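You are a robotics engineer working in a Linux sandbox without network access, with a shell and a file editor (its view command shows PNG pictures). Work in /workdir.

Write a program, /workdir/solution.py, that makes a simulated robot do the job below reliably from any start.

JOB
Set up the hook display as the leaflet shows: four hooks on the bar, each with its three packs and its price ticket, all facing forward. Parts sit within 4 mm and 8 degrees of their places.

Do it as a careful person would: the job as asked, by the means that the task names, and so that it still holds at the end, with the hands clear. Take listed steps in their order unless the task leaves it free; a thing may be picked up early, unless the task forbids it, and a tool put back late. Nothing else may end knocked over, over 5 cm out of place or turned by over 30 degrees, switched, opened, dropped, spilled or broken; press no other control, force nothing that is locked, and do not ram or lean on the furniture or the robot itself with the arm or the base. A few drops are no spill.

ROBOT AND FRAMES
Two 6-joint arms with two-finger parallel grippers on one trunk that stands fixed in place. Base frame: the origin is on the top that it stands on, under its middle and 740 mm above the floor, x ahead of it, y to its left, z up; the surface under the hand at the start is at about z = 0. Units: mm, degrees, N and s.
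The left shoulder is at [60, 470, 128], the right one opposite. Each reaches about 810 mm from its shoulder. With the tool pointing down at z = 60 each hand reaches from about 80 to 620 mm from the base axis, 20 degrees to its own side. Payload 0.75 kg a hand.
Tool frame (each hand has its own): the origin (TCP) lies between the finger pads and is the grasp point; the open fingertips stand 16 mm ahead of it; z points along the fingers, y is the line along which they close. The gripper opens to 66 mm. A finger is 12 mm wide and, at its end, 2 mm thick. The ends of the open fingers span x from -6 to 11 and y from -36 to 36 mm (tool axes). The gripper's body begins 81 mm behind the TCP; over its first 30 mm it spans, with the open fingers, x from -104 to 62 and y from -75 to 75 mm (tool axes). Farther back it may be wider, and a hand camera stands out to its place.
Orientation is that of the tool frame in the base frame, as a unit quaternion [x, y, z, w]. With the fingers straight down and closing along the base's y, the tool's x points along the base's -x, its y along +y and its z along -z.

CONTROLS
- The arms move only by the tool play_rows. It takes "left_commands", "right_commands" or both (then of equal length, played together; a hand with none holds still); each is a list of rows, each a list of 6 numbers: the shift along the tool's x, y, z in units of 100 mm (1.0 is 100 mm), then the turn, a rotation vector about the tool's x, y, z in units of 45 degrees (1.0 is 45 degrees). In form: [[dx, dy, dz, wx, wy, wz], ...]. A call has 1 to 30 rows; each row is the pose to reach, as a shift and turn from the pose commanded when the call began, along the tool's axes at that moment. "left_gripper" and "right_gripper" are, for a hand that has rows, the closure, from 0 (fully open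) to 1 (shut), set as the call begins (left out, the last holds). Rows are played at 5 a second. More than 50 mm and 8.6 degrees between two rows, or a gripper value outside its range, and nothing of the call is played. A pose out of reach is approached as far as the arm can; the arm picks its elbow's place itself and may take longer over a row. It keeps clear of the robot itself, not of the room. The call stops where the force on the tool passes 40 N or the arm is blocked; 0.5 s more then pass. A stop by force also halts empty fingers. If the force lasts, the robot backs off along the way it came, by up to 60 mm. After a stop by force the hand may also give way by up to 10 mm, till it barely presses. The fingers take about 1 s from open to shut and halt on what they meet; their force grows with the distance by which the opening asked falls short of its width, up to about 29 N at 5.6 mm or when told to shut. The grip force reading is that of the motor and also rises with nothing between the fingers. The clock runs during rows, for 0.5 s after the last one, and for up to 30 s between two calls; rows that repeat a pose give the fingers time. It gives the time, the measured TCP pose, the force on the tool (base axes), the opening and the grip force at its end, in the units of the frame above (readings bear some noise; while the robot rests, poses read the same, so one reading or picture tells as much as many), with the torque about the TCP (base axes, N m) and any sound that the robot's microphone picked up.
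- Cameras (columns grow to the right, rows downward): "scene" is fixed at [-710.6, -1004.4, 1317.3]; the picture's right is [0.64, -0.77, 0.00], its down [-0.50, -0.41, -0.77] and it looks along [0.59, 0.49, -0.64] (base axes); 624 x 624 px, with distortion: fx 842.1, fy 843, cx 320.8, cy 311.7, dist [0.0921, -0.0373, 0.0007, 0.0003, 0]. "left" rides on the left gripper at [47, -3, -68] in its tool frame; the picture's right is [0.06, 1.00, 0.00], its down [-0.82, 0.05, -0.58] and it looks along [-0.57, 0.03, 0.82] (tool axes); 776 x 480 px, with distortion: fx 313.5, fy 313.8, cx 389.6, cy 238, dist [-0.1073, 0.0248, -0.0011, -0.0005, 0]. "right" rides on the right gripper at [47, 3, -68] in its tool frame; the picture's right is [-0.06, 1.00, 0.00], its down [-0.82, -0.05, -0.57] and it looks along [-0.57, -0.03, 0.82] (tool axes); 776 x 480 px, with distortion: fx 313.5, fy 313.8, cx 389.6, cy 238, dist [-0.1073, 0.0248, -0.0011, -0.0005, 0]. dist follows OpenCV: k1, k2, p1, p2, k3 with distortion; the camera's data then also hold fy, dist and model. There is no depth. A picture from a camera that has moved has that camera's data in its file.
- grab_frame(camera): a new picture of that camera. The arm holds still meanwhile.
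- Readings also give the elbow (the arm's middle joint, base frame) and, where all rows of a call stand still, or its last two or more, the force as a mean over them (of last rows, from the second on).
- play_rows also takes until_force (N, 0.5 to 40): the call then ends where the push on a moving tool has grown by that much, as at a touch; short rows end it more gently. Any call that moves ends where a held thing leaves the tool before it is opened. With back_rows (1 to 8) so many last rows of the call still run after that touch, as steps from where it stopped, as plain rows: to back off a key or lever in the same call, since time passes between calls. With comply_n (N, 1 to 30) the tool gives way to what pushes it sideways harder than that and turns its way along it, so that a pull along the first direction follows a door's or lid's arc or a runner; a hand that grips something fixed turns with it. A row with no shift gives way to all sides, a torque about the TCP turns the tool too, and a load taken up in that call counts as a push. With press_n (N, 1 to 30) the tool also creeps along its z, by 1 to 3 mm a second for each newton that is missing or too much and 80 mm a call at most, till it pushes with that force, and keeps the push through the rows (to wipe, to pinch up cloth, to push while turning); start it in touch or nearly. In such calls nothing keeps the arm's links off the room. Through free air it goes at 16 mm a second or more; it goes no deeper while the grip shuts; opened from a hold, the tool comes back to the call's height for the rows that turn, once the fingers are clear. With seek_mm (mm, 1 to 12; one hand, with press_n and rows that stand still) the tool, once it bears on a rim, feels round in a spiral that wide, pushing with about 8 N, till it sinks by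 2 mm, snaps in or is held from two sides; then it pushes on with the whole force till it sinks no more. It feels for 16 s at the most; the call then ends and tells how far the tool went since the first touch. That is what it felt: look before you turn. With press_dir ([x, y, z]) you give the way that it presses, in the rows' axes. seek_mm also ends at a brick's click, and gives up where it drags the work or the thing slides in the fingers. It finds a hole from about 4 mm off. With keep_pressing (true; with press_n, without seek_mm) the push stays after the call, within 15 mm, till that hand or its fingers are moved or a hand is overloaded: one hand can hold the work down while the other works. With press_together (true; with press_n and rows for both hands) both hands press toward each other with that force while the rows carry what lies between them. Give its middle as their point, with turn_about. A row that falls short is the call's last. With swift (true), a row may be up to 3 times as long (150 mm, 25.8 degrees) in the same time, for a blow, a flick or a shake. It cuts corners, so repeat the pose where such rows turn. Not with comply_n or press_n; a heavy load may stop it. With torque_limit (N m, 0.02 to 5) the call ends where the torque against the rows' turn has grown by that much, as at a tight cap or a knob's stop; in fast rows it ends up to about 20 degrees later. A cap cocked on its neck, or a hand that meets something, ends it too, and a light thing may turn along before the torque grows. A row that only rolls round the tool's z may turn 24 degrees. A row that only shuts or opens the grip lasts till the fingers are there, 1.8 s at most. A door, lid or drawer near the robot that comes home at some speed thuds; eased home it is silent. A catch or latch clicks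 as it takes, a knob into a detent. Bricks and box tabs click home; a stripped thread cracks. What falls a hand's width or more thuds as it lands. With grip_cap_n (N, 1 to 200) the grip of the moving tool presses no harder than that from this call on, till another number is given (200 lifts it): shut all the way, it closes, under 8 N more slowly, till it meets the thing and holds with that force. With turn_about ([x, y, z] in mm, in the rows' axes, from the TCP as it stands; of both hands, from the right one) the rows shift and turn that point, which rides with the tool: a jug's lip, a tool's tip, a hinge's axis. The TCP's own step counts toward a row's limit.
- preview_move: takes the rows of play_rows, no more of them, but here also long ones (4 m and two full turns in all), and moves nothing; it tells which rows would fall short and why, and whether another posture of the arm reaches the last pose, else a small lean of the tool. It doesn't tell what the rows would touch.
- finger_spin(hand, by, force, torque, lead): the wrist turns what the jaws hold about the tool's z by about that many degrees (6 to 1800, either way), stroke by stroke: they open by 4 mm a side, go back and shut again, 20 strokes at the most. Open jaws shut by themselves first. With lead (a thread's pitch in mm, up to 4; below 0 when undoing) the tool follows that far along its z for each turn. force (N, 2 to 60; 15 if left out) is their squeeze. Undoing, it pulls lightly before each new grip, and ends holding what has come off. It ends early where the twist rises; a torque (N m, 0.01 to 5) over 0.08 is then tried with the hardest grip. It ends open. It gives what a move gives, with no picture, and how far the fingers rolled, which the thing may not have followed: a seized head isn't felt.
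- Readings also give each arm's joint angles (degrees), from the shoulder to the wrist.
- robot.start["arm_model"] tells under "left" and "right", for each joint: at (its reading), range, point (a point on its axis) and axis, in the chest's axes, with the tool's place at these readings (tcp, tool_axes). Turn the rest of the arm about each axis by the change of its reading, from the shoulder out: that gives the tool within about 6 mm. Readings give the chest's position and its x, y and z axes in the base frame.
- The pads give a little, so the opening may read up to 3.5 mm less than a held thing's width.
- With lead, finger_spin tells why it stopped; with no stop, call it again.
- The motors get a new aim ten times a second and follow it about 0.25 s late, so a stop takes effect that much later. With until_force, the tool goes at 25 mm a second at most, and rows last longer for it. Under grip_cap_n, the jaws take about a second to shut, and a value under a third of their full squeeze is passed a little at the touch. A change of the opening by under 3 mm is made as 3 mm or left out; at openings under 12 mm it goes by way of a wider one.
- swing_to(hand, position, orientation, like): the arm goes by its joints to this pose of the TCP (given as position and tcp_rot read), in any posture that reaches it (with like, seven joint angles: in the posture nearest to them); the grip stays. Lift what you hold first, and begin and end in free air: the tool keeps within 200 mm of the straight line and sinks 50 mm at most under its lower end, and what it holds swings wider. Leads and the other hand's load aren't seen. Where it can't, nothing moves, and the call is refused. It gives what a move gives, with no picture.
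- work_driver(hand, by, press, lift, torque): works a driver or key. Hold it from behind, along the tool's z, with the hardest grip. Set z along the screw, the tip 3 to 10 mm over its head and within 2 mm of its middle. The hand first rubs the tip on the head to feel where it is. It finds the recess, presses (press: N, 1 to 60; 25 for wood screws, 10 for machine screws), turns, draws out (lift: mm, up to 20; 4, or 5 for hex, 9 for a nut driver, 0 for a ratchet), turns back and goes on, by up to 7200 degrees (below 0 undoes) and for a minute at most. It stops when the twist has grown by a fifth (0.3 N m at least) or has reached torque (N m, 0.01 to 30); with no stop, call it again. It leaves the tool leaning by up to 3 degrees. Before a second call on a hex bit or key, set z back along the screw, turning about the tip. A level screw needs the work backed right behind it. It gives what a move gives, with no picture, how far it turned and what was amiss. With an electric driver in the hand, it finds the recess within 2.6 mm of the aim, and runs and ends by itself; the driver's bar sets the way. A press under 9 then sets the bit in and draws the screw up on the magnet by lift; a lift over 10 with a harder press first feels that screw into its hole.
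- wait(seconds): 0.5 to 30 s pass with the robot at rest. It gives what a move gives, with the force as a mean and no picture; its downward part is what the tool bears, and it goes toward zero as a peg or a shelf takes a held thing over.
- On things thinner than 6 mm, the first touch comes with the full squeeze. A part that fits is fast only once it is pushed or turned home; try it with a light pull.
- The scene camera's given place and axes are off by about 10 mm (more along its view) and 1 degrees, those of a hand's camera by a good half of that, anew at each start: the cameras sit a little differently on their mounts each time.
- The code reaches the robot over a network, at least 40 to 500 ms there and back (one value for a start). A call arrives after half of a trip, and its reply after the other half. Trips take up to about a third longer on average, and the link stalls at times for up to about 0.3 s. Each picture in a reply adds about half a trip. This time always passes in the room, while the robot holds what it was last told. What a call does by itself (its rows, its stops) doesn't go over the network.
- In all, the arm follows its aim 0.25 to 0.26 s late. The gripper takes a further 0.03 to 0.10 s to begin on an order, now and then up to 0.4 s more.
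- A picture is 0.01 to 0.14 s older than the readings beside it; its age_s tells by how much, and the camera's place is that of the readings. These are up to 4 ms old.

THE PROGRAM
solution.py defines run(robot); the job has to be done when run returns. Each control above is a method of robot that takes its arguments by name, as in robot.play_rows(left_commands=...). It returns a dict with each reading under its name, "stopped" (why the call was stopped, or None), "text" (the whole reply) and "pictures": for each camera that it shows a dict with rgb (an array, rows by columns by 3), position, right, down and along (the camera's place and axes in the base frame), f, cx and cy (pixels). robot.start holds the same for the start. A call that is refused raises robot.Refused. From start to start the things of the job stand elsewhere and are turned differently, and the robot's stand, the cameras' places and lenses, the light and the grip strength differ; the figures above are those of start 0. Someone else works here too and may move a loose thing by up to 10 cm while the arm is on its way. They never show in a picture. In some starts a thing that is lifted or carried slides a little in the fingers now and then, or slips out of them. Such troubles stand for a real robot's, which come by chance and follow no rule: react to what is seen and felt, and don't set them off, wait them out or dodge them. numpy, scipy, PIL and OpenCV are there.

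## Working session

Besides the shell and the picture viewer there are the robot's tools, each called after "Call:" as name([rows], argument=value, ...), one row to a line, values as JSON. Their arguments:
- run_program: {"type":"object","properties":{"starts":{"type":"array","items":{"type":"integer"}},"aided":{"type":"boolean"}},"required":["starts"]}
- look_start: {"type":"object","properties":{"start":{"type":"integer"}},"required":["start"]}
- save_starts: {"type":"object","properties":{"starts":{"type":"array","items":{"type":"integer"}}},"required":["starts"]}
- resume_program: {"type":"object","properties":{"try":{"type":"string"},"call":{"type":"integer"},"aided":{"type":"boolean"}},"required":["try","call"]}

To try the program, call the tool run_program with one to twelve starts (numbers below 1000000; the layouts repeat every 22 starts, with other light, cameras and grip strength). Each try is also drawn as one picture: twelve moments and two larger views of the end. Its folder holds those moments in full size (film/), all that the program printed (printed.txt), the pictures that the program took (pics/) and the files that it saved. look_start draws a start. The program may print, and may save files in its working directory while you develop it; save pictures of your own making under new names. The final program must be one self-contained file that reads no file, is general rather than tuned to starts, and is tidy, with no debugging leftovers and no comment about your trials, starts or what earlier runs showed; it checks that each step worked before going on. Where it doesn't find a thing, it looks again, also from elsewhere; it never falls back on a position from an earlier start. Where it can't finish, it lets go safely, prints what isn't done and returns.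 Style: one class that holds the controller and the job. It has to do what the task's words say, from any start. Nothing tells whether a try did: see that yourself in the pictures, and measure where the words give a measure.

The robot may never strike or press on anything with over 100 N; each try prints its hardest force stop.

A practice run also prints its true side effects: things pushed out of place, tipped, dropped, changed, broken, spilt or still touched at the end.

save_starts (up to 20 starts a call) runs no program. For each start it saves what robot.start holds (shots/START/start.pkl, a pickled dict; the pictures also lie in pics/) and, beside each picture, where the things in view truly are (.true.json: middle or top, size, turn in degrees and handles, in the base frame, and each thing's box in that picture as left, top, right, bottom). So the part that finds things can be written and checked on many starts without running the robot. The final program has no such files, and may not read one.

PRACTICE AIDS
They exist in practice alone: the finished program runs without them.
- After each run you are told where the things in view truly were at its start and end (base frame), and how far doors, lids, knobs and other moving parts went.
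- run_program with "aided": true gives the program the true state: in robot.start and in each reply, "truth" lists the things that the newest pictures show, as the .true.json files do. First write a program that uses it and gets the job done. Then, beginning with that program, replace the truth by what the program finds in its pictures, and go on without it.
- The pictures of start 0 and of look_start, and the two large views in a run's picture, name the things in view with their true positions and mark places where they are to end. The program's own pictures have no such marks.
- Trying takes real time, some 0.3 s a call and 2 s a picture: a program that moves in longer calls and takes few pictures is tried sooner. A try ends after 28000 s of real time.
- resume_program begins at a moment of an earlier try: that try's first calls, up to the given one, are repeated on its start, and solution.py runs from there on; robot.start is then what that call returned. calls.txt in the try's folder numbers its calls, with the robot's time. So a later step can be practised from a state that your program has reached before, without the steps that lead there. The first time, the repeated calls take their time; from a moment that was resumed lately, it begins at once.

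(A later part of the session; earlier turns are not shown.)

```bash
cd /workdir && sed -n 1,390p src/f_job.py
```

```text
# ------------------------------------------------------------------------------------------ job

class Setback(Exception):
    """A step did not work out; the job goes on from what is seen then."""


class Job:
    """The controller of both arms, and the job that it does with them."""

    def __init__(self, robot):
        self.robot = robot
        self.dice = np.random.default_rng(0)
        self.arms = [Arm(name, robot.start) for name in ('left', 'right')]
        self.bench = None
        self.knocks = 0  # moves that were stopped by force

    def other(self, arm):
        return self.arms[arm is self.arms[0]]

    # ---------------------------------------------------------------------------------- motion

    def play(self, arm, poses, **options):
        """Commands some poses, one a row."""
        for k in range(0, len(poses), 20):
            batch = poses[k:k + 20]
            rows = [[*p[:3, 3] / 100, *turn_of(p) / 45] for p in inverse(arm.aim) @ batch]
            try:
                reply = self.robot.play_rows(**{arm.name + '_commands': rows}, **options)
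            except self.robot.Refused as refusal:
                raise Setback(f'a move of the {arm.name} arm was refused') from refusal
            arm.aim, stop = batch[-1], reply['stopped']
            self.note(reply)
            if stop or 'out of reach' in reply['text']:
                for each in self.arms if stop else [arm]:
                    each.lose_aim()
                self.knocks += bool(stop) and 'left the tool' not in stop
                self.check_load(arm)
                raise Setback(f'the {arm.name} arm {"was stopped" if stop else "fell short"}')
        self.check_load(arm)

    def note(self, reply):
        for arm in self.arms:
            arm.note(reply)
            if arm.load:
                arm.load.pose = arm.tool @ inverse(arm.grip.tool)

    def check_load(self, arm):
        """Notices when the load has slipped out of the fingers, or nearly so."""
        part = arm.load
        if part and arm.width < arm.grip.least:
            self.note(self.robot.wait(seconds=1.5))
            if arm.width > 0.6:
                arm.grip = arm.grip.slid(arm.width)
                self.look(arm)
                raise Setback(f'a {part.kind} slid in the {arm.name} hand')
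            arm.load = None
            self.bench.forget(part)
            self.set_fingers(arm, arm.grip.opening)
            raise Setback(f'a {part.kind} slipped out of the {arm.name} hand')

    def follow(self, arm, path, touching=False):
        """Leads the joints through some angles, making up for their sag and friction."""
        ways, turned, poses = np.zeros(6), arm.angles, [arm.aim]
        for joints in path:
            ways = np.where(abs(joints - turned) > 0.08, np.sign(joints - turned), ways)
            turned = np.where((joints - turned) * ways > 0, joints, turned)
            last, goal = poses[-1], arm.command(joints, ways)
            step = difference(goal, last)
            count = int(max(np.linalg.norm(step[:3]) / 48, np.linalg.norm(step[3:]) / 8.4)) + 1
            poses += [between(last, goal, (k + 1) / count) for k in range(count)]
        self.play(arm, poses[1:])
        if np.linalg.norm(difference(arm.frames(path[-1])[5], arm.read)) > 25:
            arm.lose_aim()
            raise Setback(f'the {arm.name} arm is not where it was sent')
        if not touching:
            arm.learn_lag(ways)

    @staticmethod
    def eased(rows):
        """Shares of a move that takes so many rows at full speed, begun and ended gently."""
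        steps = np.r_[0.4, np.ones(int(rows)), 0.4]
        return np.cumsum(steps) / steps.sum()

    def swing(self, arm, waypoints):
        """Goes from one set of joint angles to the next; at half the pace once it has knocked into something."""
        path, a, pace = [], arm.angles, np.array([42, 7.8]) / (2 if self.knocks else 1)
        for b in waypoints:
            tools = [arm.frames(a + (b - a) * share)[5] for share in np.linspace(0, 1, 6)]
            steps = np.array([difference(p, q) for p, q in zip(tools, tools[1:])]).reshape(-1, 2, 3)
            path += [a + (b - a) * share for share in self.eased(5 * (np.linalg.norm(steps, axis=2) / pace).max())]
            a = b
        self.follow(arm, path)

    def go(self, arm, goal):
        """Goes to some joint angles by a clear route."""
        room = Room(self.bench.obstacles() + self.other(arm).bodies())
        waypoints = None if goal is None else route(arm, arm.angles, goal, room, self.dice)
        if waypoints is None:
            raise Setback(f'the {arm.name} arm finds no clear route')
        arm.away = True
        self.swing(arm, waypoints)
        arm.away = goal is not arm.parked

    def travel(self, arm, goal):
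        """The same, with the other arm out of the way unless that holds something."""
        other = self.other(arm)
        if other.away and not other.load:
            self.go(other, other.parked)
        self.go(arm, goal)

    def glide(self, arm, tools, pace=14, touching=False):
        """Moves the tool along straight lines, by so many mm a row."""
        path, a = [], arm.read
        for b in map(arm.reading_for, tools):
            rows = np.linalg.norm(difference(b, a) * [1, 1, 1, 3, 3, 3]) / pace
            path += [arm.joints(between(a, b, share)) for share in self.eased(rows)]
            a = b
        self.follow(arm, path, touching)

    def settle(self, arm, tool, within, point=(0, 0, 0)):
        """Brings a point of the tool to within some mm of its place, along each base axis. Every joint
        that is moved stops a little off its aim, so only those that matter are. Returns the miss."""
        weights = np.r_[np.ones(3) / within, np.ones(3) * 0.5]
        for attempt in range(12):
            miss = difference(tool, arm.tool, point)
            if np.linalg.norm(miss * weights) < 0.9 + attempt / 10 or attempt == (11 if np.linalg.norm(miss) < 5 else 3):
                break
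            levers = leverage(arm.read[:3, :3] @ point) @ arm.levers(arm.angles)[0] * weights[:, None]
            choices = []
            for used in list(itertools.product((0, 1), repeat=6))[1:]:
                step = np.linalg.solve((levers * used).T @ (levers * used) + np.eye(6) * 0.02,
                                       (levers * used).T @ (miss * weights))
                choices.append((np.sum((levers @ step - miss * weights) ** 2) + np.sum((0.12 * levers * used) ** 2)
                                + 9 * np.sum((abs(step) < 0.09) * used), step))
            self.follow(arm, [arm.angles + min(choices, key=lambda choice: choice[0])[1]])
        return difference(tool, arm.tool, point)[:3]

    def set_fingers(self, arm, width, squeeze=200):
        self.play(arm, [arm.aim], grip_cap_n=squeeze, **{arm.name + '_gripper': 1 - width / 66})

    # --------------------------------------------------------------------------------- looking

    def photograph(self, arm):
        view = View(self.robot.grab_frame(camera=arm.name)['pictures'][arm.name])
        arm.read, arm.view = view.pose @ inverse(arm.stated_mount), view
        view.riders = [(shape, inverse(arm.mount) @ at) for shape, at in fingers(arm.width) + [(YOKE, np.eye(4))]]
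        return view

    def look(self, arm):
        """Takes a picture and learns what it can from it."""
        view = self.photograph(arm)
        if arm.load:
            self.bench.find_in_hand(view, arm)
            view.riders.append((arm.load.shape, inverse(arm.grip.tool @ arm.mount)))
        view.pose = arm.tool @ arm.mount
        self.bench.study(view, arm)
        if arm.load:
            arm.load.pose = arm.tool @ inverse(arm.grip.tool)
        return view

    def get_ready(self):
        """Measures each camera's place against its fingers, then finds the stand."""
        for arm in self.arms:
            self.swing(arm, [arm.parked])
            for tilt in (65, 75, 55):
                self.swing(arm, [arm.joints(pose((390, arm.side * 330, 340), pointing(0, tilt)))])
                view = self.photograph(arm)
                view.pose, view.riders = arm.stated_mount, []
                if hunt(view, view.loosen([6, 6, 6, 0.4, 0.4, 0.4]), [Body(*f) for f in fingers(arm.width)]) > 0.8:
                    arm.mount = view.pose
                    break
            self.swing(arm, [arm.parked])
        for (x, y, heading), arm in itertools.product(((190, 210, -40), (160, 90, -15), (250, 330, -65)), self.arms):
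            self.swing(arm, [arm.joints(pose((x, arm.side * y, 330), pointing(arm.side * heading, 8)))])
            view = self.photograph(arm)
            view.pose = arm.tool @ arm.mount
            origin = Bench.find_stand(view, arm.tool[:3, 3])
            if origin is not None:
                self.bench, arm.away = Bench(origin, self.arms, self.dice), True
                self.bench.study(view, arm)
                return True
            self.swing(arm, [arm.parked])
        return False

    def outlooks(self, arm, points, heading=180, tilts=(-25, 30), ranges=(230, 420)):
        """Some poses of the tool, within reach, in which its camera is aimed at these points."""
        tools = []
        for target in self.dice.choice(points, 600):
            axes = pointing(self.dice.uniform(-heading, heading), self.dice.uniform(*tilts))
            ray = axes @ unit(np.array([self.dice.uniform(-0.7, -0.1), self.dice.uniform(-0.3, 0.3), 1]))
            tool = pose(target - ray * self.dice.uniform(*ranges) - axes @ arm.mount[:3, 3], axes)
            if HEADROOM + 25 < tool[2, 3] < 400 and len(tools) < 50 and arm.slack(arm.joints(tool)) > 4:
                tools.append(tool)
        return tools

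    def vantage(self, choices, points, then=None):
        """Of some tool poses for each arm, the arm and the joint angles that give the best view of
        some points, for the least travel to there and on to where the arm is to go then."""
        holders = [body for arm in self.arms if arm.load for body in arm.bodies()]
        bodies, options = self.bench.things() + holders, []
        for arm, tools in choices.items():
            view = copy.copy(arm.view)
            for tool in tools:
                view.pose, joints = tool @ arm.mount, arm.joints(tool)
                effort = travel_length(arm.angles, joints) + 700 * self.other(arm).away
                if then is not None:
                    effort += 3 * travel_length(joints, then)
                options.append((self.bench.coverage(view, points, bodies).mean() / (1500 + effort), arm, tool))
        room, holder = Room(self.bench.obstacles()), Room(holders)
        for gain, arm, tool in sorted(options, key=lambda option: -option[0]):
            joints = arm.reach(tool)
            if gain > 0 and joints is not None:
                placed = arm.laden(joints)
                if height(placed) == HEADROOM and room.clear(placed, 18) and holder.clear(placed, 60):
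                    return arm, joints
        return None, None

    def survey(self):
        """Looks about till every part is found and has been seen well, or looking brings no more."""
        bench = self.bench
        for count in range(36):
            unsure, missing = [part for part in bench.parts if part.unsure], bench.missing()
            points = [bench.cells] + [part.surroundings() for part in unsure]
            if count % 3 == 2 and any(kind.name == 'ticket' for kind in missing):
                points += [apply(at, Z * 35) for at in bench.sockets()] * 6
            weights, points = bench.unseen * bool(missing), np.vstack(points)
            if not unsure and weights.sum() < 2:
                break
            weights = np.r_[weights, [4] * (len(points) - len(weights))]
            points = self.dice.choice(points, 300, p=weights / weights.sum())
            arm, joints = self.vantage({arm: self.outlooks(arm, points) for arm in self.arms}, points)
            if arm is None:
                break
            self.travel(arm, joints)
            view = self.look(arm)
            for part in unsure:
                part.looks += bench.coverage(view, part.middle[None], [])[0] + 0.15
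            bench.unseen *= 0.95

    # -------------------------------------------------------------------------------- planning

    def source(self, part, bodies=None):
        bodies = self.bench.obstacles(part) if bodies is None else bodies
        for arm in self.arms:
            if arm.load is part:
                return Station(part.shape, [part.pose], bodies + arm.bodies()[1:])
        return Station(part.shape, way_up(part, bodies), bodies)

    def target(self, slot, part):
        return Station(part.shape, slot.way(), self.bench.obstacles(part), slot, slot.failures)

    def pickups(self, part, bodies=None):
        """The ways to get hold of a part, as the beginnings of moves."""
        for arm in self.arms:
            if arm.load is part:
                return [Move(0, arm, part, arm.grip, ())]
        source = self.source(part, bodies)
        return [Move(grip.cost + 0.6 * self.other(arm).away + part.failures + part.misgiving(grip), arm, part, grip,
                     (source,)) for arm in self.arms for grip in part.kind.grips + part.grips if source.way]

    def awkwardness(self, part, bodies):
        """What it costs to get hold of a part among some bodies."""
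        move = cheapest(self.pickups(part, bodies), 5)
        return move.cost - part.failures if move else np.inf

    def examine(self, part):
        """Searches for further grips if the usual ones leave little room at a part."""
        for bodies, bearable in ((self.bench.lasting(part), 3.5), (self.bench.obstacles(part), 9)):
            source = self.source(part, bodies)
            if source.way and part.searches < 6 and self.awkwardness(part, bodies) > bearable + 3 * bool(part.grips):
                part.searches += 1
                for arm in self.arms:
                    part.grips += source.improvise(arm, part.kind.holds, self.dice)
                return

    def delivery(self, parts, slots, bearable=np.inf):
        """The best move that takes one of the parts straight to one of the slots, unless it is too awkward."""
        moves = []
        for part in parts:
            pickups = [move for move in self.pickups(part) if move.grip.cost < FIRM]
            for target in (self.target(slot, part) for slot in slots if slot.kind is part.kind):
                moves += [move._replace(cost=move.cost + target.cost, stations=(target,) + move.stations)
                          for move in pickups]
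        move = cheapest(moves)
        return move if move and move.cost < bearable + 2 * move.part.moves else None

    def spots(self, part, rest, avoid):
        """Free places on the table where a part could rest in a given way. They are clear of the
        display, unless the part is due and so will not stay."""
        bench = self.bench
        passing = avoid is None and any(slot.kind is part.kind for slot in self.due())
        bodies = bench.obstacles(part) + [bench.display] * (not passing)
        room, spots = Room(bodies), []
        cells = bench.cells[(bench.cells[:, 0] > 70) & (bench.cells[:, 0] < bench.origin[0] - 60)
                            & (abs(bench.cells[:, 1]) < 600)]
        if avoid is not None:
            cells = cells[np.linalg.norm((cells - avoid)[:, :2], axis=1) > 190]
        odds = 1 + 4 * (abs(cells[:, 1]) < 150)
        for space in (48, 32, 20):
            for cell in self.dice.choice(cells, 900, p=odds / odds.sum()):
                at = pose(rotation=turn(Z * self.dice.uniform(-180, 180) * self.dice.choice([0.2, 1]))) @ rest
                at = shifted(at, (cell - apply(at, part.shape.middle)) * [1, 1, 0])
                if len(spots) < 120 and room.clear([(part.shape, shifted(at, Z * 50))], space) and \
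                        all(body is None for _, body in room.gaps([(part.shape, at)], 0.65 * space)):
                    hindering = gap(part.shape, at, DISPLAY, bench.display.pose, 48) < 48
                    if passing or not hindering:
                        spots.append(Station(part.shape, [shifted(at, Z * 40), at], bodies, None,
                                             (48 - space) / 14 + hindering))
            if len(spots) > 80:
                break
        return spots

    def goals(self, part, most):
        """Some arms and grips, as moves, with which a part could be fitted once its turn has come."""
        bench, goals = self.bench, []
        slots = [slot for slot in bench.slots if slot.kind is part.kind and not slot.filled]
        for slot, arm in itertools.product(slots if part.kind is HOOKS else slots[:1], self.arms):
            target = Station(part.shape, slot.way(), bench.lasting(part))
            goals += itertools.islice(feasible([Move(grip.cost, arm, part, grip, (target,)) for grip in part.kind.firm]), most)
        return goals

    def relays(self, part, avoid=None):
        """Yields moves that put a part down elsewhere, the best first, each with whether the part
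        could be taken to a slot from there."""
        goals, pickups = self.goals(part, 6), self.pickups(part)
        for rest in part.kind.rests[:4]:
            suited = [move for move in pickups if lowest([(HAND, rest @ move.grip.tool)]) > 8]
            by_arm = [feasible([move for move in suited if move.arm is arm]) for arm in self.arms]
            spots, tried = None, set()
            while len(tried) < 16 and (firsts := [move for moves in by_arm for move in itertools.islice(moves, 10)]):
                spots, moves = self.spots(part, rest, avoid) if spots is None else spots, []
                for spot in spots:
                    onward = min((goal.cost + spot.strain(goal.arm, goal.grip) for goal in goals), default=np.inf)
                    far = np.linalg.norm((spot.way[-1] - part.pose)[:2, 3]) / 700
                    aside = np.linalg.norm((spot.way[-1][:3, 3] - self.bench.middle)[:2]) / 150
                    moves += [move._replace(cost=move.cost + spot.cost + far + min(onward, 8 + aside), stations=(spot,))
                              for move in firsts if spot not in tried]
                for move in feasible(moves, 400, tried):
                    tried.add(move.stations[0])
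                    yield move, any(feasible([goal._replace(stations=move.stations) for goal in goals]))
            if tried:
                return

    def relay(self, part, avoid=None, makeshift=True):
        """The best of those moves from which the part can go on; else, as a makeshift, the best."""
        first = None
        for move, leads_on in self.relays(part, avoid):
            if leads_on:
                return move
            first = first or move
        return first if makeshift else None

    def meeting(self, giving, taking):
        """A move that begins as one does and leads to a place in the air where another can take over."""
        def rate(at):
            place = Station(shape, [at], [])
            return sum(place.strain(move.arm, move.grip) + (at[2] @ move.grip.tool[:, 2] + 1) ** 2
                       for move in (giving, taking))

        shape, bodies = giving.part.shape, self.bench.obstacles(giving.part)
        poses = [pose(self.bench.middle + self.dice.uniform((-50, -60, 190), (20, 60, 280)), axes)
                 for axes in Rotation.random(1500, rng=self.dice).as_matrix()]
        for at in sorted(poses, key=rate)[:12]:
            cost = rate(at)
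            for one, other in itertools.permutations((giving, taking)):
                links = [Body(*link) for link in other.arm.links(at @ other.grip.tool, other.grip.width)]
                cost += Station(shape, [at], bodies + links).access(one.arm, one.grip)[0]
            if cost < 2.5:
                return giving._replace(cost=giving.cost + cost, stations=(Station(shape, [at], bodies, taking=taking),))
        return None

    def handover(self, part):
        """A move that passes a part to the other hand, which can then fit it, or else pass it back."""
        def returns():
            for arm, grip in itertools.product(self.arms, part.kind.firm):
                goal = next((goal for goal in goals if goal.arm is not arm and grip.suits(goal.grip)), None)
                if goal:
                    yield Move(grip.cost + goal.cost, arm, part, grip, ())

        pickups, goals = self.pickups(part), sorted(self.goals(part, 60), key=lambda move: move.cost)
        givings = [move for arm in self.arms
                   for move in itertools.islice(feasible([move for move in pickups if move.arm is arm]), 60)]
        for takings in (goals, returns()) if givings else ():
            pairs = sorted(((giving, taking) for taking in takings for giving in givings if giving.arm is not taking.arm),
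                           key=lambda pair: pair[0].cost + 1.5 * pair[1].cost)
            for pair in itertools.islice((pair for pair in pairs[:6000] if pair[0].grip.suits(pair[1].grip)), 20):
                if move := self.meeting(*pair):
                    return move
```

```bash
cd /workdir && sed -n 391,770p src/f_job.py
```

```text
        return None

    def clear_middle(self, part):
        """A move that makes room for a part where both hands can reach it."""
        def distance(other):
            return np.linalg.norm((other.middle - self.bench.middle)[:2])

        others = [p for p in self.bench.loose() if p is not part and p.slot is None and p.moves < 4 and distance(p) < 150]
        if any(feasible(self.pickups(part))):
            return next(filter(None, (self.relay(p, self.bench.middle) for p in sorted(others, key=distance))), None)
        return None

    def unblock(self, part):
        """A move that clears away a neighbour which keeps the hand from a part."""
        def choices(*gone):
            return len(list(itertools.islice(feasible(self.pickups(part, self.bench.obstacles(part, *gone))), 6)))

        neighbours = sorted((p for p in self.bench.loose() if p is not part and p.kind.name != 'ticket' and p.moves < 4),
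                            key=lambda p: np.linalg.norm(p.middle - part.middle))[:4]
        now = choices()
        if choices(*neighbours) > now:
            for count in (1, 2, 3, 4):
                for gone in itertools.combinations(neighbours, count):
                    if choices(*gone) > now:
                        move = next(filter(None, (self.relay(p, part.middle) for p in gone)), None)
                        if move:
                            return move
        return None

    def in_the_way(self, part):
        """Whether a loose part would hinder the display, or be hard to reach once that is full."""
        bench = self.bench
        if part.kind.name == 'ticket' or part.failures > 5:
            return False
        distance = gap(part.shape, part.pose, DISPLAY, bench.display.pose, 150)
        if distance < 42:
            return True
        if not part.reachable and (distance < 150 or part.middle[0] > bench.origin[0]):
            part.reachable = not part.grips and self.awkwardness(part, bench.fixed + bench.bounds + [bench.display]) < 3.5
            return not part.reachable and not any(slot.filled for slot in bench.steps[1])
        return False

    def due(self):
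        """The empty slots of the leaflet's first unfinished step."""
        for step in self.bench.steps:
            slots = [slot for slot in step if slot.failures < 6 and self.bench.is_open(slot)]
            if slots:
                return slots
        return []

    def next_move(self, slots):
        """What hinders is cleared away first; then the parts that are due go to their slots."""
        held = [arm.load for arm in self.arms if arm.load]
        loose = [part for part in self.bench.loose() if part.moves < 7 and not held]
        hindering = sorted(filter(self.in_the_way, loose), key=lambda part: (part.failures, -part.middle[2]))
        wanted = sorted((part for part in held or loose if any(slot.kind is part.kind for slot in slots)),
                        key=lambda part: part.failures + part.moves)
        deliver = functools.partial(self.delivery, slots=slots)
        deliver_well = functools.partial(deliver, bearable=4.5)
        pass_on = functools.partial(self.relay, makeshift=False)
        steady = [part for part in wanted if part.kind.name != 'ticket']
        direct = (deliver_well, [wanted]), (pass_on, steady), (self.handover, wanted), (deliver, [wanted])
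        for planner, parts in (*direct, (self.relay, held)) if held else (
                (self.examine, hindering), (deliver_well, [hindering] * (len(hindering) == 1)),
                (self.relay, hindering), (self.unblock, hindering), *direct,
                (self.examine, wanted), (self.unblock, wanted),
                (self.relay, [part for part in wanted if not part.moves or part.pose[2, 2] < 0.9]),
                (self.clear_middle, wanted), (self.relay, wanted)):
            move = next(filter(None, map(planner, parts)), None)
            if move:
                return move
        return None

    # -------------------------------------------------------------------------------- handling

    def approach(self, arm, part, grip, tool):
        """The grip, the part's way up and the hand's way in, for the part as it was last seen. A grip
        that was searched for keeps the tool turned as it was, or is searched for afresh."""
        if part not in self.bench.parts:
            raise Setback(f'a {part.kind} is not where it was')
        source = self.source(part)
        if source.way is None:
            raise Setback(f'a {part.kind} is caught')
        if grip.hold:
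            grip = grip.hold.grip(grip.shares, (inverse(part.pose) @ tool)[:3, :3])
            for step in (1, 1, 2, 1):
                if source.rate(arm, grip) + 0.1 * grip.skew < 8:
                    grip = source.polish(arm, grip, step, self.dice)[1]
        outside = source.way_in(arm, grip)
        if outside is None:
            raise Setback(f'the hand no longer fits at a {part.kind}')
        return grip, source.way, outside

    def take(self, arm, part, grip):
        """Looks at a part from afar and from near, grips it and lifts it."""
        grip, way, outside = self.approach(arm, part, grip, part.pose @ grip.tool)
        near, giver, slot = arm.reach(outside), self.other(arm), part.slot
        tools = [shifted(outside, Z * up - outside[:3, 2] * back) for back in (20, 50, 80, 110, 140) for up in (0, 40)]
        tools += [arm.frames(near - [0, back, 0, 0, 0, 0])[5] for back in (10, 16)]
        tools += self.outlooks(arm, part.surroundings(), tilts=(-25, 60 if giver.load else 30))
        if abs(arm.width - 66) > 3:
            self.set_fingers(arm, 66)
        _, joints = self.vantage({arm: tools}, part.surroundings(), near)
        if joints is not None:
            self.travel(arm, joints)
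            self.look(arm)
        for _ in range(3):
            grip, way, outside = self.approach(arm, part, grip, outside)
            if abs(arm.width - grip.opening) > 3:
                self.set_fingers(arm, grip.opening)
            self.travel(arm, arm.reach(outside))
            before, part.nearest = part.pose, np.inf
            view = self.look(arm)
            grip, way, outside = self.approach(arm, part, grip, outside)
            if part.seen == view.number and np.linalg.norm(difference(part.pose, before)) < 7:
                break
        else:
            if not giver.load:
                self.bench.forget(part)
            raise Setback(f'a {part.kind} does not show clearly')
        self.grasp(arm, part, grip, outside)
        if giver.load:
            self.let_go(giver, Station(part.shape, way, self.bench.obstacles() + arm.bodies()[1:]))
        else:
            self.lift(arm, way, slot)
        self.look(arm)

    def lift(self, arm, way, slot):
        """Draws the load free along its way up. One that does not come along is left where it was."""
        part, tools = arm.load, [shifted(arm.tool, (at - way[-1])[:3, 3]) for at in way[::-1]]
        try:
            self.glide(arm, tools[1:])
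            if np.linalg.norm(difference(tools[-1], arm.tool)) > 15:
                raise Setback(f'a {part.kind} is held fast')
        except Setback:
            if arm.load:
                self.glide(arm, tools[:1], touching=True)
                self.let_go(arm, Station(part.shape, way[-1:], self.bench.obstacles(), slot))
                part.moves += 1
            raise

    def grasp(self, arm, part, grip, outside):
        """Goes in from a pose outside and closes the fingers on a part. Fingertips that are to be
        near the table are set down on it."""
        tool = part.pose @ grip.tool
        above = shifted(tool, Z * max(3 - lowest(hand(tool, grip.opening)), 0))
        self.glide(arm, [outside, above] if np.linalg.norm(difference(outside, arm.tool)) > 4 else [above])
        if np.linalg.norm(self.settle(arm, above, 1.6)) < 5:
            if above[2, 3] > tool[2, 3]:
                self.glide(arm, [between(above, tool, 1.8)], 3, True)
            self.set_fingers(arm, 0, part.kind.squeeze(grip))
        if not grip.least < arm.width < grip.width + 2.5:
            self.set_fingers(arm, grip.opening)
            self.glide(arm, [outside])
            part.question()
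            self.look(arm)
            raise Setback(f'the fingers missed a {part.kind}')
        arm.load, arm.grip = part, grip.closed(inverse(arm.tool) @ tool, arm.width)
        if part.slot:
            part.slot.part, part.slot = None, None

    def let_go(self, arm, station):
        """Opens the fingers and draws the hand back."""
        part, grip = arm.load, copy.copy(arm.grip)
        outside, tool = station.way_in(arm, grip), station.way[-1] @ grip.tool
        arm.load = None
        part.leave(station.slot)
        self.set_fingers(arm, grip.opening, part.kind.squeeze(grip))
        self.glide(arm, [shifted(arm.tool, -28 * tool[:3, 2] if outside is None else (outside - tool)[:3, 3])])

    def put(self, arm, station):
        """Brings the load to a slot, a spot or the other hand, lets go of it there and looks at it."""
        part, slot, taking = arm.load, station.slot, station.taking
        self.travel(arm, arm.reach(station.way[0] @ arm.grip.tool))
        for _ in range(4):
            self.look(arm)
            station = Station(part.shape, slot.way() if slot else station.way, self.bench.obstacles(), slot)
            if station.way_in(arm, arm.grip) is None or not (slot or station.rooms[0].clear([(part.shape, station.way[0])], 10)):
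                raise Setback(f'the {part.kind} cannot be put down as it is held')
            if np.linalg.norm(difference(station.way[0], part.pose, part.shape.middle)) < 6:
                break
            self.carry(arm, station.way[:1])
        if taking:
            self.take(taking.arm, part, taking.grip)
            return
        if slot:
            self.mount(arm, slot)
        else:
            self.set_down(arm, station.way[-1])
        self.let_go(arm, station)
        self.look(arm)

    def carry(self, arm, way, within=None):
        """Moves the load through some poses of its own. Returns by how much it misses the last."""
        self.glide(arm, [at @ arm.grip.tool for at in way], 10)
        return self.align(arm, way[-1], within)

    def align(self, arm, at, within=None):
        """By how much the load misses a pose, after it was brought to within some mm of it."""
        tool, point = at @ arm.grip.tool, apply(inverse(arm.grip.tool), arm.load.kind.point)
        return difference(tool, arm.tool, point)[:3] if within is None else self.settle(arm, tool, within, point)

    def lower(self, arm, at, rise):
        """Moves the load slowly to some mm above a pose. Returns how much higher it stays."""
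        self.glide(arm, [at @ pose(Z * rise) @ arm.grip.tool], 3, True)
        return -self.align(arm, at @ pose(Z * rise))[2]

    def set_down(self, arm, at):
        """Sets the load on the table."""
        self.carry(arm, [shifted(at, Z * 6)], 2.5)
        self.lower(arm, shifted(at, Z * -1.5), 0)
        arm.load.pose = pose(arm.load.pose[:3, 3] * [1, 1, 0] + at[:3, 3] * Z, at[:3, :3])

    def mount(self, arm, slot):
        """Fits the load into a slot, or else backs out along the way it came."""
        part = arm.load
        try:
            {'hook': self.seat, 'pack': self.thread, 'ticket': self.insert}[part.kind.name](arm, slot)
        except Setback:
            if arm.load:
                way = slot.way()
                far = np.linalg.norm(np.array(way + [part.pose])[:, :3, 3] - way[-1][:3, 3], axis=1)
                self.carry(arm, way[max(np.sum(far > far[-1]) - 1, 0)::-1])
            raise

    def seat(self, arm, slot):
        """Lowers a hook into its notch on the bar."""
        way = slot.way()
        for _ in range(4):
            self.carry(arm, way[1:2], 2)
            self.look(arm)
            self.align(arm, way[1], (1, 0.8, 3))
            if self.lower(arm, way[2], 8) < 4:
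                self.fine_tune(arm, slot)
                self.look(arm)
                if arm.load.pose[2, 3] < way[2][2, 3] + 2.5:
                    return
        raise Setback('a hook does not go onto the bar')

    def thread(self, arm, slot):
        """Slides a pack along the prong to its place."""
        way = slot.way()
        self.align(arm, way[0], (4, 1.5, 1.5))
        for stage in (way[1:3], way[3:4]):
            if np.linalg.norm(self.carry(arm, stage)) > 6:
                raise Setback('a pack does not go onto the prong')
        self.look(arm)
        self.fine_tune(arm, slot)

    def fine_tune(self, arm, slot):
        """Brings a hook to the very middle of its notch, or a pack to its very place along the prong."""
        end = slot.way()[-1]
        if slot.kind is HOOKS:
            self.carry(arm, [shifted(end, Z * 3)], (3, 0.5, 3))
            self.lower(arm, end, -1.5)
        else:
            self.carry(arm, [end], (0.5, 1.8, 1.5))

    def keep_watch(self, arm):
        """Brings the other hand to where its camera has the front of this one's load in view."""
        watcher, part = self.other(arm), arm.load
        points = apply(part.pose, part.kind.skin[part.kind.normals[:, 0] < -0.9][::6] - X * 2)
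        tools = [tool for _ in range(3) for tool in self.outlooks(watcher, points, 50, (20, 80), (190, 340))]
        joints = self.vantage({watcher: tools}, points)[1]
        if joints is not None:
            self.set_fingers(watcher, 66)
            self.go(watcher, joints)

    def insert(self, arm, slot):
        """Sticks a ticket into its hook. It taps about till the stem sinks in, while the other hand watches."""
        def measure():
            self.look(arm)
            self.look(self.other(arm))

        self.keep_watch(arm)
        self.carry(arm, slot.way()[1:2])
        for tap in range(30):
            if tap % 3 == 0:
                measure()
            end = slot.way()[-1] @ pose(self.dice.normal(size=3) * (1, 1.3, 0) * min(tap / 12, 0.9))
            self.carry(arm, [end @ pose(Z * 16)], (0.8, 0.8, 2))
            if all(self.lower(arm, end, rise) < stuck for rise, stuck in ((9, 2), (5, 3), (-1, 6))):
                measure()
                if np.linalg.norm(self.align(arm, slot.way()[-1])) < 5:
                    return
            self.carry(arm, slot.way()[1:2])
        raise Setback('a ticket does not go into its hook')

    def correct(self, slot):
        """Takes hold of a part that sits too far off its place, and sets it right. Packs on the
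        same prong give way to the fingers."""
        part = slot.part
        slot.adjustments += 1
        mates = [other for other in self.bench.parts if other.placed and other.kind is part.kind and slot.hook]
        station = Station(part.shape, [part.pose], self.bench.obstacles(part, *mates), slot)
        move = cheapest([Move(grip.cost + travel_length(arm.angles, arm.joints(part.pose @ grip.tool)) / 100,
                              arm, part, grip, (station,)) for arm in self.arms for grip in part.kind.firm])
        if move:
            arm, outside = move.arm, station.way_in(move.arm, move.grip)
            self.set_fingers(arm, move.grip.opening)
            self.travel(arm, arm.reach(outside))
            part.nearest = np.inf
            self.look(arm)
            if slot.filled and slot.astray(self.bench.covered(slot)):
                self.grasp(arm, part, move.grip, outside)
                self.carry(arm, [shifted(part.pose, Z * 3)])
                self.look(arm)
                (self.insert if part.kind.name == 'ticket' else self.fine_tune)(arm, slot)
                self.let_go(arm, station)
                self.look(arm)

    # ------------------------------------------------------------------------------------ work

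    def advance(self):
        """Makes one move toward the finished display. False once there is none left to make."""
        bench = self.bench
        if not any(arm.load for arm in self.arms):
            self.survey()
            for slot in bench.astray():
                self.correct(slot)
                return True
        slots = self.due()
        if not slots:
            return False
        move = self.next_move(slots)
        if move is None:
            for slot in slots:
                slot.failures += 2
            bench.unseen[:] = 1
            return True
        station = move.stations[0]
        try:
            if not move.arm.load:
                self.take(move.arm, move.part, move.grip)
            if station.way_in(move.arm, copy.copy(move.arm.grip)) is not None:
                self.put(move.arm, station)
        except Setback:
            (station.slot if move.arm.load and station.slot else move.part).failures += 1
            move.part.snags.append(move.grip)
            raise
        return True

    def work(self):
        for _ in range(120):
            try:
                if self.knocks > 3 or not self.advance():
                    break
            except Setback as setback:
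                print(f'Setback: {setback}.')

    def finish(self):
        """Puts down what is still held, gets the hands clear and tells how things stand."""
        for arm in sorted(self.arms, key=lambda arm: not arm.load) * 3:
            try:
                if arm.load and (move := self.relay(arm.load)):
                    self.put(arm, move.stations[0])
                if arm.away:
                    self.go(arm, arm.parked)
            except Setback as setback:
                print(f'Setback: {setback}.')
        undone = [slot.name for slot in self.bench.slots if not slot.done]
        print('Not done: ' + ', '.join(undone) + '.' if undone else 'The display is set up.')

    def run(self):
        if not self.get_ready():
            print('Not done: the stand is nowhere to be seen.')
            return
        self.work()
        self.bench.doubt_all()
        self.work()
        self.finish()


def run(robot):
    Job(robot).run()
```

```bash
cd /workdir && cat dev/devjob.py dev/res.sh dev/ev.sh dev/lg.sh dev/sub.py dev/replay.py; ls dev; ls runs | tail -15
```

```text
import sys,os; sys.path.insert(0,'/workdir/dev'); sys.path.insert(0,'/workdir')
os.environ['OPENBLAS_NUM_THREADS']='1'
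import core
from core import *
from cal import draw, grid
import pickle,time,io,traceback
cv2.setNumThreads(1)
np.set_printoptions(suppress=True,linewidth=220,precision=1)
CHAOS=np.random.default_rng(1); G={}; COUNT=collections.Counter(); CAP=dict(calls=1400,real=6600); T_START=time.time()
for k in [HOOKS,*PACKS.values(),*TICKETS.values()]:
    G['k'+str(k)]=k; G['s'+str(k)]=k.shape
for n,v in list(vars(core).items()):
    if isinstance(v,Shape): G.setdefault('g'+n,v)
for n,(sh,*_) in FIXTURES.items(): G['f'+n]=sh
for n,sh in FINGERS.items(): G['F%d'%n]=sh
IDS={id(v):k for k,v in G.items()}
class P(pickle.Pickler):
    def persistent_id(s,o): return IDS.get(id(o))
class U(pickle.Unpickler):
    def persistent_load(s,k): return G[k]
def light(v):
    if v is None: return None
    v=copy.copy(v); v.rgb=v.smooth=v.paint=v.tint=v.valid=None; v._ridges={}; return v
def rest_of(part):
    for k,rest in enumerate(part.kind.rests):
        for twin in (part.pose, part.pose @ HALF_TURN)[:2 if part.kind.colour else 1]:
            if angle(rest[2, :3], twin[2, :3]) < 4.5 and abs(rest[2, 3] - twin[2, 3]) < 8: return k
Bench.rest_of=staticmethod(rest_of)
def upgrade(s):
    s.bench.middle=X*(s.bench.origin[0]-215)
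    for a in s.arms:
        a.limits=np.array([[-164,164],[-81.7,78.2],[15,155.7],[-164,164],[14,115],[-164,164.]])
        vars(a).setdefault('away',getattr(s,'busy',None) is a)
    for x in s.bench.slots: vars(x).setdefault('adjustments',0); vars(x).setdefault('sightings',collections.deque(maxlen=5))
    vars(s).setdefault('knocks',0); s.bench.bounds=Bench(s.bench.origin,s.arms,s.dice).bounds
    for p in s.bench.parts:
        for k,v in vars(Part(p.kind,p.pose)).items(): vars(p).setdefault(k,v)
class Rob:
    """counts calls"""
    def __init__(s,r): s.r=r; s.start=r.start; s.n=0; s.last=r.start; s.t=0; s.truth=r.start.get('truth')
    def __getattr__(s,k):
        if k=='Refused': return s.r.Refused
        def f(**kw):
            if s.n>CAP['calls'] or time.time()-T_START>CAP['real']: raise SystemError('dev cap')
            rep=getattr(s.r,k)(**kw); s.n+=1; s.t=rep.get('t',s.t); s.last=rep
            if rep.get('truth'): s.truth=rep['truth']
            if s.n==3: open('keys.txt','w').write(repr({k:v for k,v in rep.items() if k not in ('pictures','truth')}))
            extra=[l for l in rep.get('text','').split('\n') if any(w in l.lower() for w in ('sound','thud','click','heard','short','stop','fell')) and 'stops so far' not in l]
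            if extra or rep.get('stopped'): open('log.txt','a').write(f'[{s.n} t{s.t:.0f}] REPLY {rep.get("stopped")} {extra}\n')
            return rep
        return f
class Dev(Job):
    def __init__(s,robot):
        Job.__init__(s,Rob(robot)); s.setup()
    def setup(s):
        s.f=open('log.txt','a'); s.t0=time.time(); os.makedirs('ov',exist_ok=True); os.makedirs('st',exist_ok=True)
    def log(s,*a):
        print(f'[{s.robot.n} t{s.robot.t:.0f} r{time.time()-s.t0:.0f} c{time.process_time():.0f}]',*a,file=s.f,flush=True)
    def state(s):
        views=[a.view for a in s.arms]
        for a in s.arms: a.view=light(a.view)
        b=io.BytesIO(); P(b).dump({k:v for k,v in vars(s).items() if k not in('robot','f','t0','pending')})
        for a,v in zip(s.arms,views): a.view=v
        return b.getvalue()
    def save(s,name): open(f'st/{name}.pkl','wb').write(s.state())
    @classmethod
    def load(c,data,robot=None,n=0):
        s=c.__new__(c); vars(s).update(U(io.BytesIO(open(data,'rb').read() if isinstance(data,str) else data)).load())
        s.robot=robot
        if s.bench: upgrade(s)
        if robot is not None:
            s.robot=Rob(robot); s.robot.n=n; s.setup()
        View.numbers=itertools.count(10000+n)
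        return s
    def photograph(s,arm):
        st=s.state()
        v=Job.photograph(s,arm); pic=dict(s.robot.last['pictures'][arm.name])
        pic['rgb']=cv2.imencode('.png',np.ascontiguousarray(pic['rgb']))[1]
        pickle.dump((arm.name,pic,st,s.robot.last.get('truth')),open(f'st/look{s.robot.n:04d}.pkl','wb'))
        return v
    def look(s,arm):
        before=list(s.bench.parts); g=arm.grip.tool if arm.load else None; t=time.process_time(); op=s.other(arm).load and s.other(arm).load.pose
        v=Job.look(s,arm); B=s.bench
        msg=f'look {arm.name} {time.process_time()-t:.1f}s loc={int(v.located)} {difference(v.pose,v.anchor,v.pivot) if v.located else ""} unseen={B.unseen.sum():.0f}'
        if arm.load: msg+=f' inhand={difference(inverse(arm.grip.tool),inverse(g),g[:3,3])} w={arm.width}'
        o=s.other(arm)
        if o.load: msg+=f' watch={difference(o.load.pose,op,o.load.kind.point)} {o.load.seen==v.number}'
        for p in B.parts:
            if p not in before: msg+=f'\n     + {p.kind} {p.middle} rest={B.rest_of(p)} yaw={bearing(p.pose[:3,0]):.0f}'
        for p in before:
            if p not in B.parts: msg+=f'\n     - {p.kind} {p.middle}'
        s.log(msg)
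        bodies=B.things()[:4]+[p for p in B.parts if p is not arm.load]
        im=draw(v,bodies,gain=1.3)
        if arm.load:
            w=copy.copy(v); w.pose=arm.tool@arm.mount; w.riders=v.riders[:3]; im=draw(w,[arm.load],im=im)
        cv2.putText(im,str(s.robot.n),(8,24),0,.8,(0,255,255),2)
        cv2.imwrite(f'ov/{s.robot.n:04d}.jpg',im,[1,88])
        return v
    def settle(s,arm,tool,within,point=(0,0,0)):
        n=s.robot.n; m0=difference(tool,arm.tool,point)
        m=Job.settle(s,arm,tool,within,point)
        s.log(f'  settle({within}) {m0} -> {difference(tool,arm.tool,point)} in {s.robot.n-n}'); return m
    def carry(s,arm,way,within=None):
        m=Job.carry(s,arm,way,within)
        s.log(f'  carry to {way[-1][:3,3]} miss {m} F={np.array(s.robot.last.get(arm.name+"_contact_force",0))}'); return m
    def lower(s,arm,at,rise):
        m=Job.lower(s,arm,at,rise)
        s.log(f'  lower to {at[:3,3]} +{rise} miss {s.align(arm,at@pose(Z*rise))} F={np.array(s.robot.last.get(arm.name+"_contact_force",0))}'); return m
    def correct(s,slot):
        s.log('CORRECT',slot.name,slot.error()); p=slot.part; Job.correct(s,slot)
        s.log('  CORRECTED',slot.name,slot.filled and slot.error(),s.true_of(p))
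    drops={}
    def follow(s,arm,path,touching=False):
        k=arm.load and arm.load.kind.name
        if k and len(path)>9 and s.drops.get(k,0)>0 and not s.other(arm).load and CHAOS.random()<s.odds and getattr(s,'going',0):
            n=CHAOS.integers(2,len(path)); s.drops[k]-=1; Job.follow(s,arm,path[:n],True)
            s.log('INJECTED DROP MOVE',arm.load.kind,arm.load.middle-s.bench.origin)
            for g in (0,1): s.note(s.robot.play_rows(**{arm.name+'_commands':[[0]*6]*2,arm.name+'_gripper':g}))
            s.check_load(arm); path=path[n:]
        Job.follow(s,arm,path,touching)
    def go(s,arm,goal):
        s.going=1
        try: Job.go(s,arm,goal)
        finally: s.going=0
    def finish(s):
        Job.finish(s)
        for x in s.bench.slots: s.log('FINAL',x.name,x.filled and x.error(),x.done)
    def next_move(s,slots):
        t=time.process_time(); m=Job.next_move(s,slots)
        if m is None:
            s.log('NO MOVE for',[x.name for x in slots],'missing',list(map(str,s.bench.missing()))); COUNT['nomove']+=1
            if COUNT['nomove']>1: raise SystemError('dev cap')
        else:
            st=m.stations[0]
            s.log(f'MOVE {m.arm.name} {m.part.kind} {m.part.middle} -> {st.slot.name if st.slot else st.way[-1][:3,3]}{" HANDOVER" if st.taking else ""} cost {m.cost:.1f} approach {m.grip.tool[:3,2].round(1)} closing {m.grip.tool[:3,1].round(1)} plan {time.process_time()-t:.1f}s')
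        return m
    def take(s,arm,part,grip):
        Job.take(s,arm,part,grip); s.log('  took',part.kind,'w',arm.width); s.save(f'{s.robot.n:04d}')
    def put(s,arm,station):
        p=arm.load; Job.put(s,arm,station)
        if station.taking: return
        s.log('  PUT',p.kind,p.middle,'err',difference(p.pose,p.slot.nominal if p.slot else station.way[-1],p.shape.middle),'seen',p.seen==arm.view.number,s.true_of(p))
    def true_of(s,p):
        T=s.robot.last.get('truth')
        if not T: return ''
        t=min(T,key=lambda t:np.linalg.norm(t['centre']-p.middle)); return f"| true {t['name']} {t['centre']} yaw {t['yaw']} tilt {t.get('tilt')}"
    def advance(s):
        s.save(f'{s.robot.n:04d}')
        try: return Job.advance(s)
        except Setback as e:
            s.log('SETBACK',e); COUNT[str(e)]+='slipped' not in str(e)
            if COUNT[str(e)]>4 or sum(COUNT.values())>12: raise SystemError('dev cap')
            raise
    def get_ready(s):
        ok=Job.get_ready(s); s.log('ready',ok,s.bench and s.bench.origin,[difference(a.mount,a.stated_mount) for a in s.arms]); return ok
#!/bin/bash
# res.sh run state n 'extra code' : writes a resuming solution.py
cat > /workdir/solution.py <<F
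import sys; sys.path.insert(0,'/workdir/dev')
from devjob import *
import devjob
def run(robot):
    j=Dev.load('/workdir/runs/$1/st/$2.pkl',robot,$3); core.print=lambda *a: j.log(*a) if str(a[0]).startswith('Setback') else print(str(a[0])[:100])
    $4
    try: j.work(); j.bench.doubt_all(); j.work(); j.finish()
    except Exception as e:
        j.log(traceback.format_exc()); print('crash',e)
F
#!/bin/bash
# ev.sh run [from] [to] : events
grep -E "MOVE|SETBACK|REPLY|CORRECT|Error|ready" /workdir/runs/$1/log.txt | grep -v "None ..stops so far[^]]*N.]" | awk -v a=${2:-0} -v b=${3:-99999} '{n=substr($1,2)+0} n>=a&&n<=b' | sed -E 's/ r[0-9]+ c[0-9]+//; s/ +/ /g; s/\[ /[/g; s/\(the readings.*//; s/; the commanded.*//; s/approach/a/; s/closing/c/; s/([0-9]{2})\.[0-9]?/\1/g' | cut -c1-${W:-150}
#!/bin/bash
# lg.sh run from to : full log
awk -v a=$2 -v b=$3 '/^\[/{n=substr($1,2)+0} n>=a&&n<=b' /workdir/runs/$1/log.txt | grep -v "None ..stops so far[^]]*N.]" | sed -E 's/ t[0-9]+ r[0-9]+ c[0-9]+//; s/ +/ /g; s/\[ /[/g; s/ \]/]/g; s/ unseen=0//' | cut -c1-${W:-170}
def sub(f,a,b):
    f='/workdir/src/'+f if '/' not in f else f
    s=open(f).read(); assert s.count(a)==1,(f,a,s.count(a)); open(f,'w').write(s.replace(a,b))

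def block(f,start,end,new):
    f='/workdir/src/'+f if '/' not in f else f
    s=open(f).read(); assert s.count(start)==1,(start,s.count(start)); i=s.index(start); j=s.index(end,i+1) if end else len(s)
    open(f,'w').write(s[:i]+new+s[j:])
# replay.py run [from] [to] [-v] [-o]: runs the perception on saved looks in sequence
from devjob import *
import glob,json,re
def looks(run): return sorted(glob.glob(f'runs/{run}/st/look*.pkl'))
def getlook(f):
    name,pic,st,tr=pickle.load(open(f,'rb')); pic['rgb']=cv2.imdecode(pic['rgb'],1); return name,pic,st,tr
class Fake:
    n=0;t=0;last={}
    def grab_frame(s,camera): return {'pictures':{camera:s.pic}}
def truth0(run):
    s=int(run.split('start')[1])%22
    return pickle.load(open(f'shots/{s}/start.pkl','rb')),[t for t in json.load(open(f'shots/{s}/pics/000_scene.true.json'))]
def alltruth(run):
    T=[]
    for f in looks(run):
        for t in pickle.load(open(f,'rb'))[3] or []:
            if not any(np.linalg.norm(np.subtract(t['centre'],u['centre']))<3 for u in T): T.append(t)
    return T
NAMES={'scourer pack':'green pack','rim block pack':'blue pack','lint sheet pack':'red pack','display hook':'hook'}
def compare(B,T,all=False):
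    g=[t for t in T if t['name']=='green price ticket']
    off=np.array([g[0]['centre'][0]+23,g[0]['centre'][1]+413,0])-B.origin
    for p in B.parts:
        t=min(T,key=lambda t:np.linalg.norm(t['centre']-p.middle-off)); d=p.middle+off-t['centre']; y=wrap(bearing(p.pose[:3,0])-90-t['yaw'])
        if p.kind.colour=='yellow' and np.linalg.norm(d)>20: bad=p.unsure
        else: bad=np.linalg.norm(d[:2])>5 or abs(d[2])>6 or (abs(y)>5 and p.pose[2,2]>.9) or p.unsure or p.pose[2,2]<.997
        if bad or all: print('  ',p.kind,p.middle,'rest',B.rest_of(p),'front %.1f near %.0f doubt %.2f'%(p.front,p.nearest,p.doubt_left),'|',t['name'],d,round(y),t.get('tilt'))
def replay(run,a=0,b=99999,verbose=False,ov=False):
    j=None; t0=time.process_time(); done=None;k=0
    for f in looks(run):
        n=int(f[-8:-4])
        if not a<=n<=b: continue
        name,pic,st,tr=getlook(f); s=Dev.load(st,None,n)
        if s.bench is None: last=(name,pic); continue
        if j is None:
            j=s; j.robot=Fake(); j.f=sys.stdout if verbose else open(os.devnull,'w'); j.t0=time.time()
            if a==0: j.bench=Bench(j.bench.origin,j.arms,j.dice)
        for x,y in zip(j.arms,s.arms): x.read,x.width=y.read,y.width
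        j.robot.pic=pic; j.robot.n=n; j.robot.last={'pictures':{name:pic}}; k+=1
        arm=j.arms[name=='right']
        if ov or verbose:
            j.photograph=lambda arm:Job.photograph(j,arm); os.chdir('tmp'); os.makedirs('ov',exist_ok=True); j.look(arm); os.chdir('..')
        else: j.photograph=lambda arm:Job.photograph(j,arm); Job.look(j,arm)
        if done is None and not j.bench.missing() and not any(p.unsure for p in j.bench.parts): done=k
    print(run,'looks',k,'done after',done,'cpu %.0f'%(time.process_time()-t0),'missing',list(map(str,j.bench.missing())))
    return j
if __name__=='__main__':
    A=[x for x in sys.argv[1:] if x[0]!='-']
    j=replay(A[0],*map(int,A[1:]),verbose='-v' in sys.argv)
    compare(j.bench,alltruth(A[0]),'-a' in sys.argv)
    print('  ',[(n,b.pose[:2,3]-j.bench.origin[:2],round(bearing(b.pose[:3,0]),1).item(),j.bench.leeway[n][:2]) for n,b in j.bench.fixtures.items()])
__pycache__
acc.py
an1.py
an2.py
an3.py
an4.py
an5.py
build.sh
cal.py
cmp.py
col.py
devjob.py
dry.py
ev.sh
fin.py
fing.py
hand.py
hand2.py
hand3.py
hand4.py
hard.py
hookfit.py
inhand.py
lg.sh
lib.py
m.py
mc.py
mont.py
off1.py
opt.py
opt2.py
par.sh
plot.py
plotall.py
rect.py
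replay.py
res.sh
see.py
shapes.py
slides.py
slotacc.py
st.py
st2.py
st3.py
stub.py
sub.py
tick.py
tr.py
why.py
029_start3
030_start3
031_start11
032_start44
032_start46
032_start49
032_start50
032_start52
032_start53
032_start54
032_start56
032_start57
032_start58
032_start61
032_start62
```

```bash
cd /workdir && for s in 50 52 54; do echo == $s; grep -n "ticket" runs/032_start$s/log.txt | grep -E "^\S+\s+[+-] " | head -8 | cut -c1-120; done; dev/lg.sh 032_start50 0 45 | head -70
```

```text
== 50
6:     + green ticket [ 358.4 -482.1   27.8] rest=1 yaw=-0
7:     + blue ticket [ 357.6 -385.9   27.7] rest=1 yaw=-0
8:     + red ticket [ 415.4 -482.6   27.8] rest=1 yaw=0
9:     + yellow ticket [ 415.7 -386.2   27.7] rest=1 yaw=0
14:     + yellow ticket [ 93.1 -83.8   2.6] rest=0 yaw=-17
19:     - yellow ticket [ 93.1 -83.8   2.6]
26:     + yellow ticket [ 93.7 -89.5  23.3] rest=1 yaw=113
27:     - yellow ticket [ 414.3 -385.7   27.7]
== 52
8:     + green ticket [ 418.1 -323.9   27.3] rest=1 yaw=-0
9:     + blue ticket [ 418.2 -228.    27.2] rest=1 yaw=0
10:     + red ticket [ 474.1 -324.1   27.2] rest=1 yaw=0
11:     + yellow ticket [ 474.2 -227.7   27.1] rest=1 yaw=0
427:     + blue ticket [ 422.1 -231.3   39.7] rest=None yaw=-179
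428:     - blue ticket [ 418.7 -228.1   26.8]
519:     - blue ticket [440.7 132.4 231.6]
== 54
4:     + yellow ticket [ 460.5 -219.4   40.3] rest=None yaw=2
6:     + green ticket [ 413.9 -326.2   26.4] rest=1 yaw=-0
7:     + red ticket [ 469.8 -326.3   26.5] rest=1 yaw=-0
11:     - green ticket [375.1 502.3  24.6]
417:     - blue ticket [436.5 128.  231.8]
460:     - yellow ticket [436.8 -47.6 231.8]
[10] ready True [380.7 -67.9 0.] [array([3.1, 0.3, -2.4, -0.2, -0.8, -0.1]), array([3.2, 2.3, -3.2, 0. , -0.3, -0.7])]
[12] look left 6.3s loc=0 unseen=949
 + yellow pack [570.3 324.5 57.2] rest=0 yaw=-96
 + hook [532.8 14.1 24.2] rest=1 yaw=-170
[16] look right 9.9s loc=1 [-2.7 -3.6 7.9 0.3 -1.7 -0.7] unseen=651
 + green ticket [358.4 -482.1 27.8] rest=1 yaw=-0
 + blue ticket [357.6 -385.9 27.7] rest=1 yaw=-0
 + red ticket [415.4 -482.6 27.8] rest=1 yaw=0
 + yellow ticket [415.7 -386.2 27.7] rest=1 yaw=0
 + green pack [274.9 -447.7 52.3] rest=0 yaw=-117
 + blue pack [483.6 -130.1 62.2] rest=0 yaw=14
 + red pack [370.1 -309.8 67.5] rest=0 yaw=59
 + yellow pack [229.3 -532.4 57.4] rest=0 yaw=-86
 + yellow ticket [93.1 -83.8 2.6] rest=0 yaw=-17
 - yellow pack [157.3 -128.7 57.6]
[18] look right 6.5s loc=1 [-0.6 -2. -2.5 -0.6 0.4 -0.] unseen=567
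 + yellow pack [160.2 -131.5 57.3] rest=0 yaw=-65
 - green pack [274.5 -446.5 52.2]
 - yellow ticket [93.1 -83.8 2.6]
[20] look right 6.2s loc=1 [0.3 3.7 -4.7 0.6 0.7 0.1] unseen=477
 + red pack [102.6 267.9 67.3] rest=0 yaw=-161
[23] look right 6.3s loc=1 [-0.9 0.5 -1. -0. -0.1 -0.1] unseen=457
 + green pack [275.3 -445.5 52.1] rest=0 yaw=-116
 - green pack [335. -37.7 51.3]
[25] look right 6.9s loc=1 [0.8 -0.7 1.6 0.2 0.1 0.1] unseen=408
 + yellow ticket [93.7 -89.5 23.3] rest=1 yaw=113
 - yellow ticket [414.3 -385.7 27.7]
 - yellow pack [159. -130.6 56.8]
[29] look right 6.9s loc=1 [-0.9 1.5 -0.7 -0.2 -0.1 0.1] unseen=336
 + green pack [335. -37. 53.] rest=0 yaw=150
 + yellow ticket [144.1 -155.6 23.3] rest=3 yaw=-64
 - yellow ticket [93.7 -89.5 23.3]
[31] look right 5.5s loc=1 [1. -0.2 -0.4 0. 0.1 -0.1] unseen=286
 + yellow ticket [144.9 -130.9 36.2] rest=2 yaw=-64
 - yellow ticket [144.1 -155.6 23.3]
[34] look right 5.2s loc=1 [-0.1 -1.4 -1.6 -0.1 -0. 0.1] unseen=261
 + yellow ticket [414.7 -385.2 27.5] rest=1 yaw=0
 + yellow pack [160.2 -131.7 57.2] rest=0 yaw=115
 - yellow ticket [144.9 -130.9 36.2]
[36] look right 4.6s loc=1 [-0.1 0.3 -0.4 0.1 0.1 -0.] unseen=241
 - yellow ticket [414.7 -385.2 27.5]
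[40] look left 4.0s loc=1 [3.2 -3.2 -2.6 0.3 0. 0.] unseen=192
[44] look right 4.7s loc=1 [-0.7 -0.5 1. -0. -0. 0.1] unseen=168
 + yellow ticket [415.3 -386.2 27.7] rest=1 yaw=0
```

```bash
cd /workdir && cat dev/m.py; python dev/m.py 032_start50 0.8 2 16 18 25 31
```

```text
# m.py run scale cols n n n : montage of overlays
import sys,cv2,numpy as np,glob
run,sc,cols=sys.argv[1],float(sys.argv[2]),int(sys.argv[3]); fs=sorted(glob.glob(f'/workdir/runs/{run}/ov/*.jpg'))
ims=[cv2.resize(cv2.imread(min(fs,key=lambda f:abs(int(f[-8:-4])-int(n)))),None,fx=sc,fy=sc,interpolation=cv2.INTER_AREA) for n in sys.argv[4:]]
while len(ims)%cols: ims.append(ims[0]*0)
cv2.imwrite('/workdir/tmp/m.png',np.vstack([np.hstack(ims[i:i+cols]) for i in range(0,len(ims),cols)]))
```

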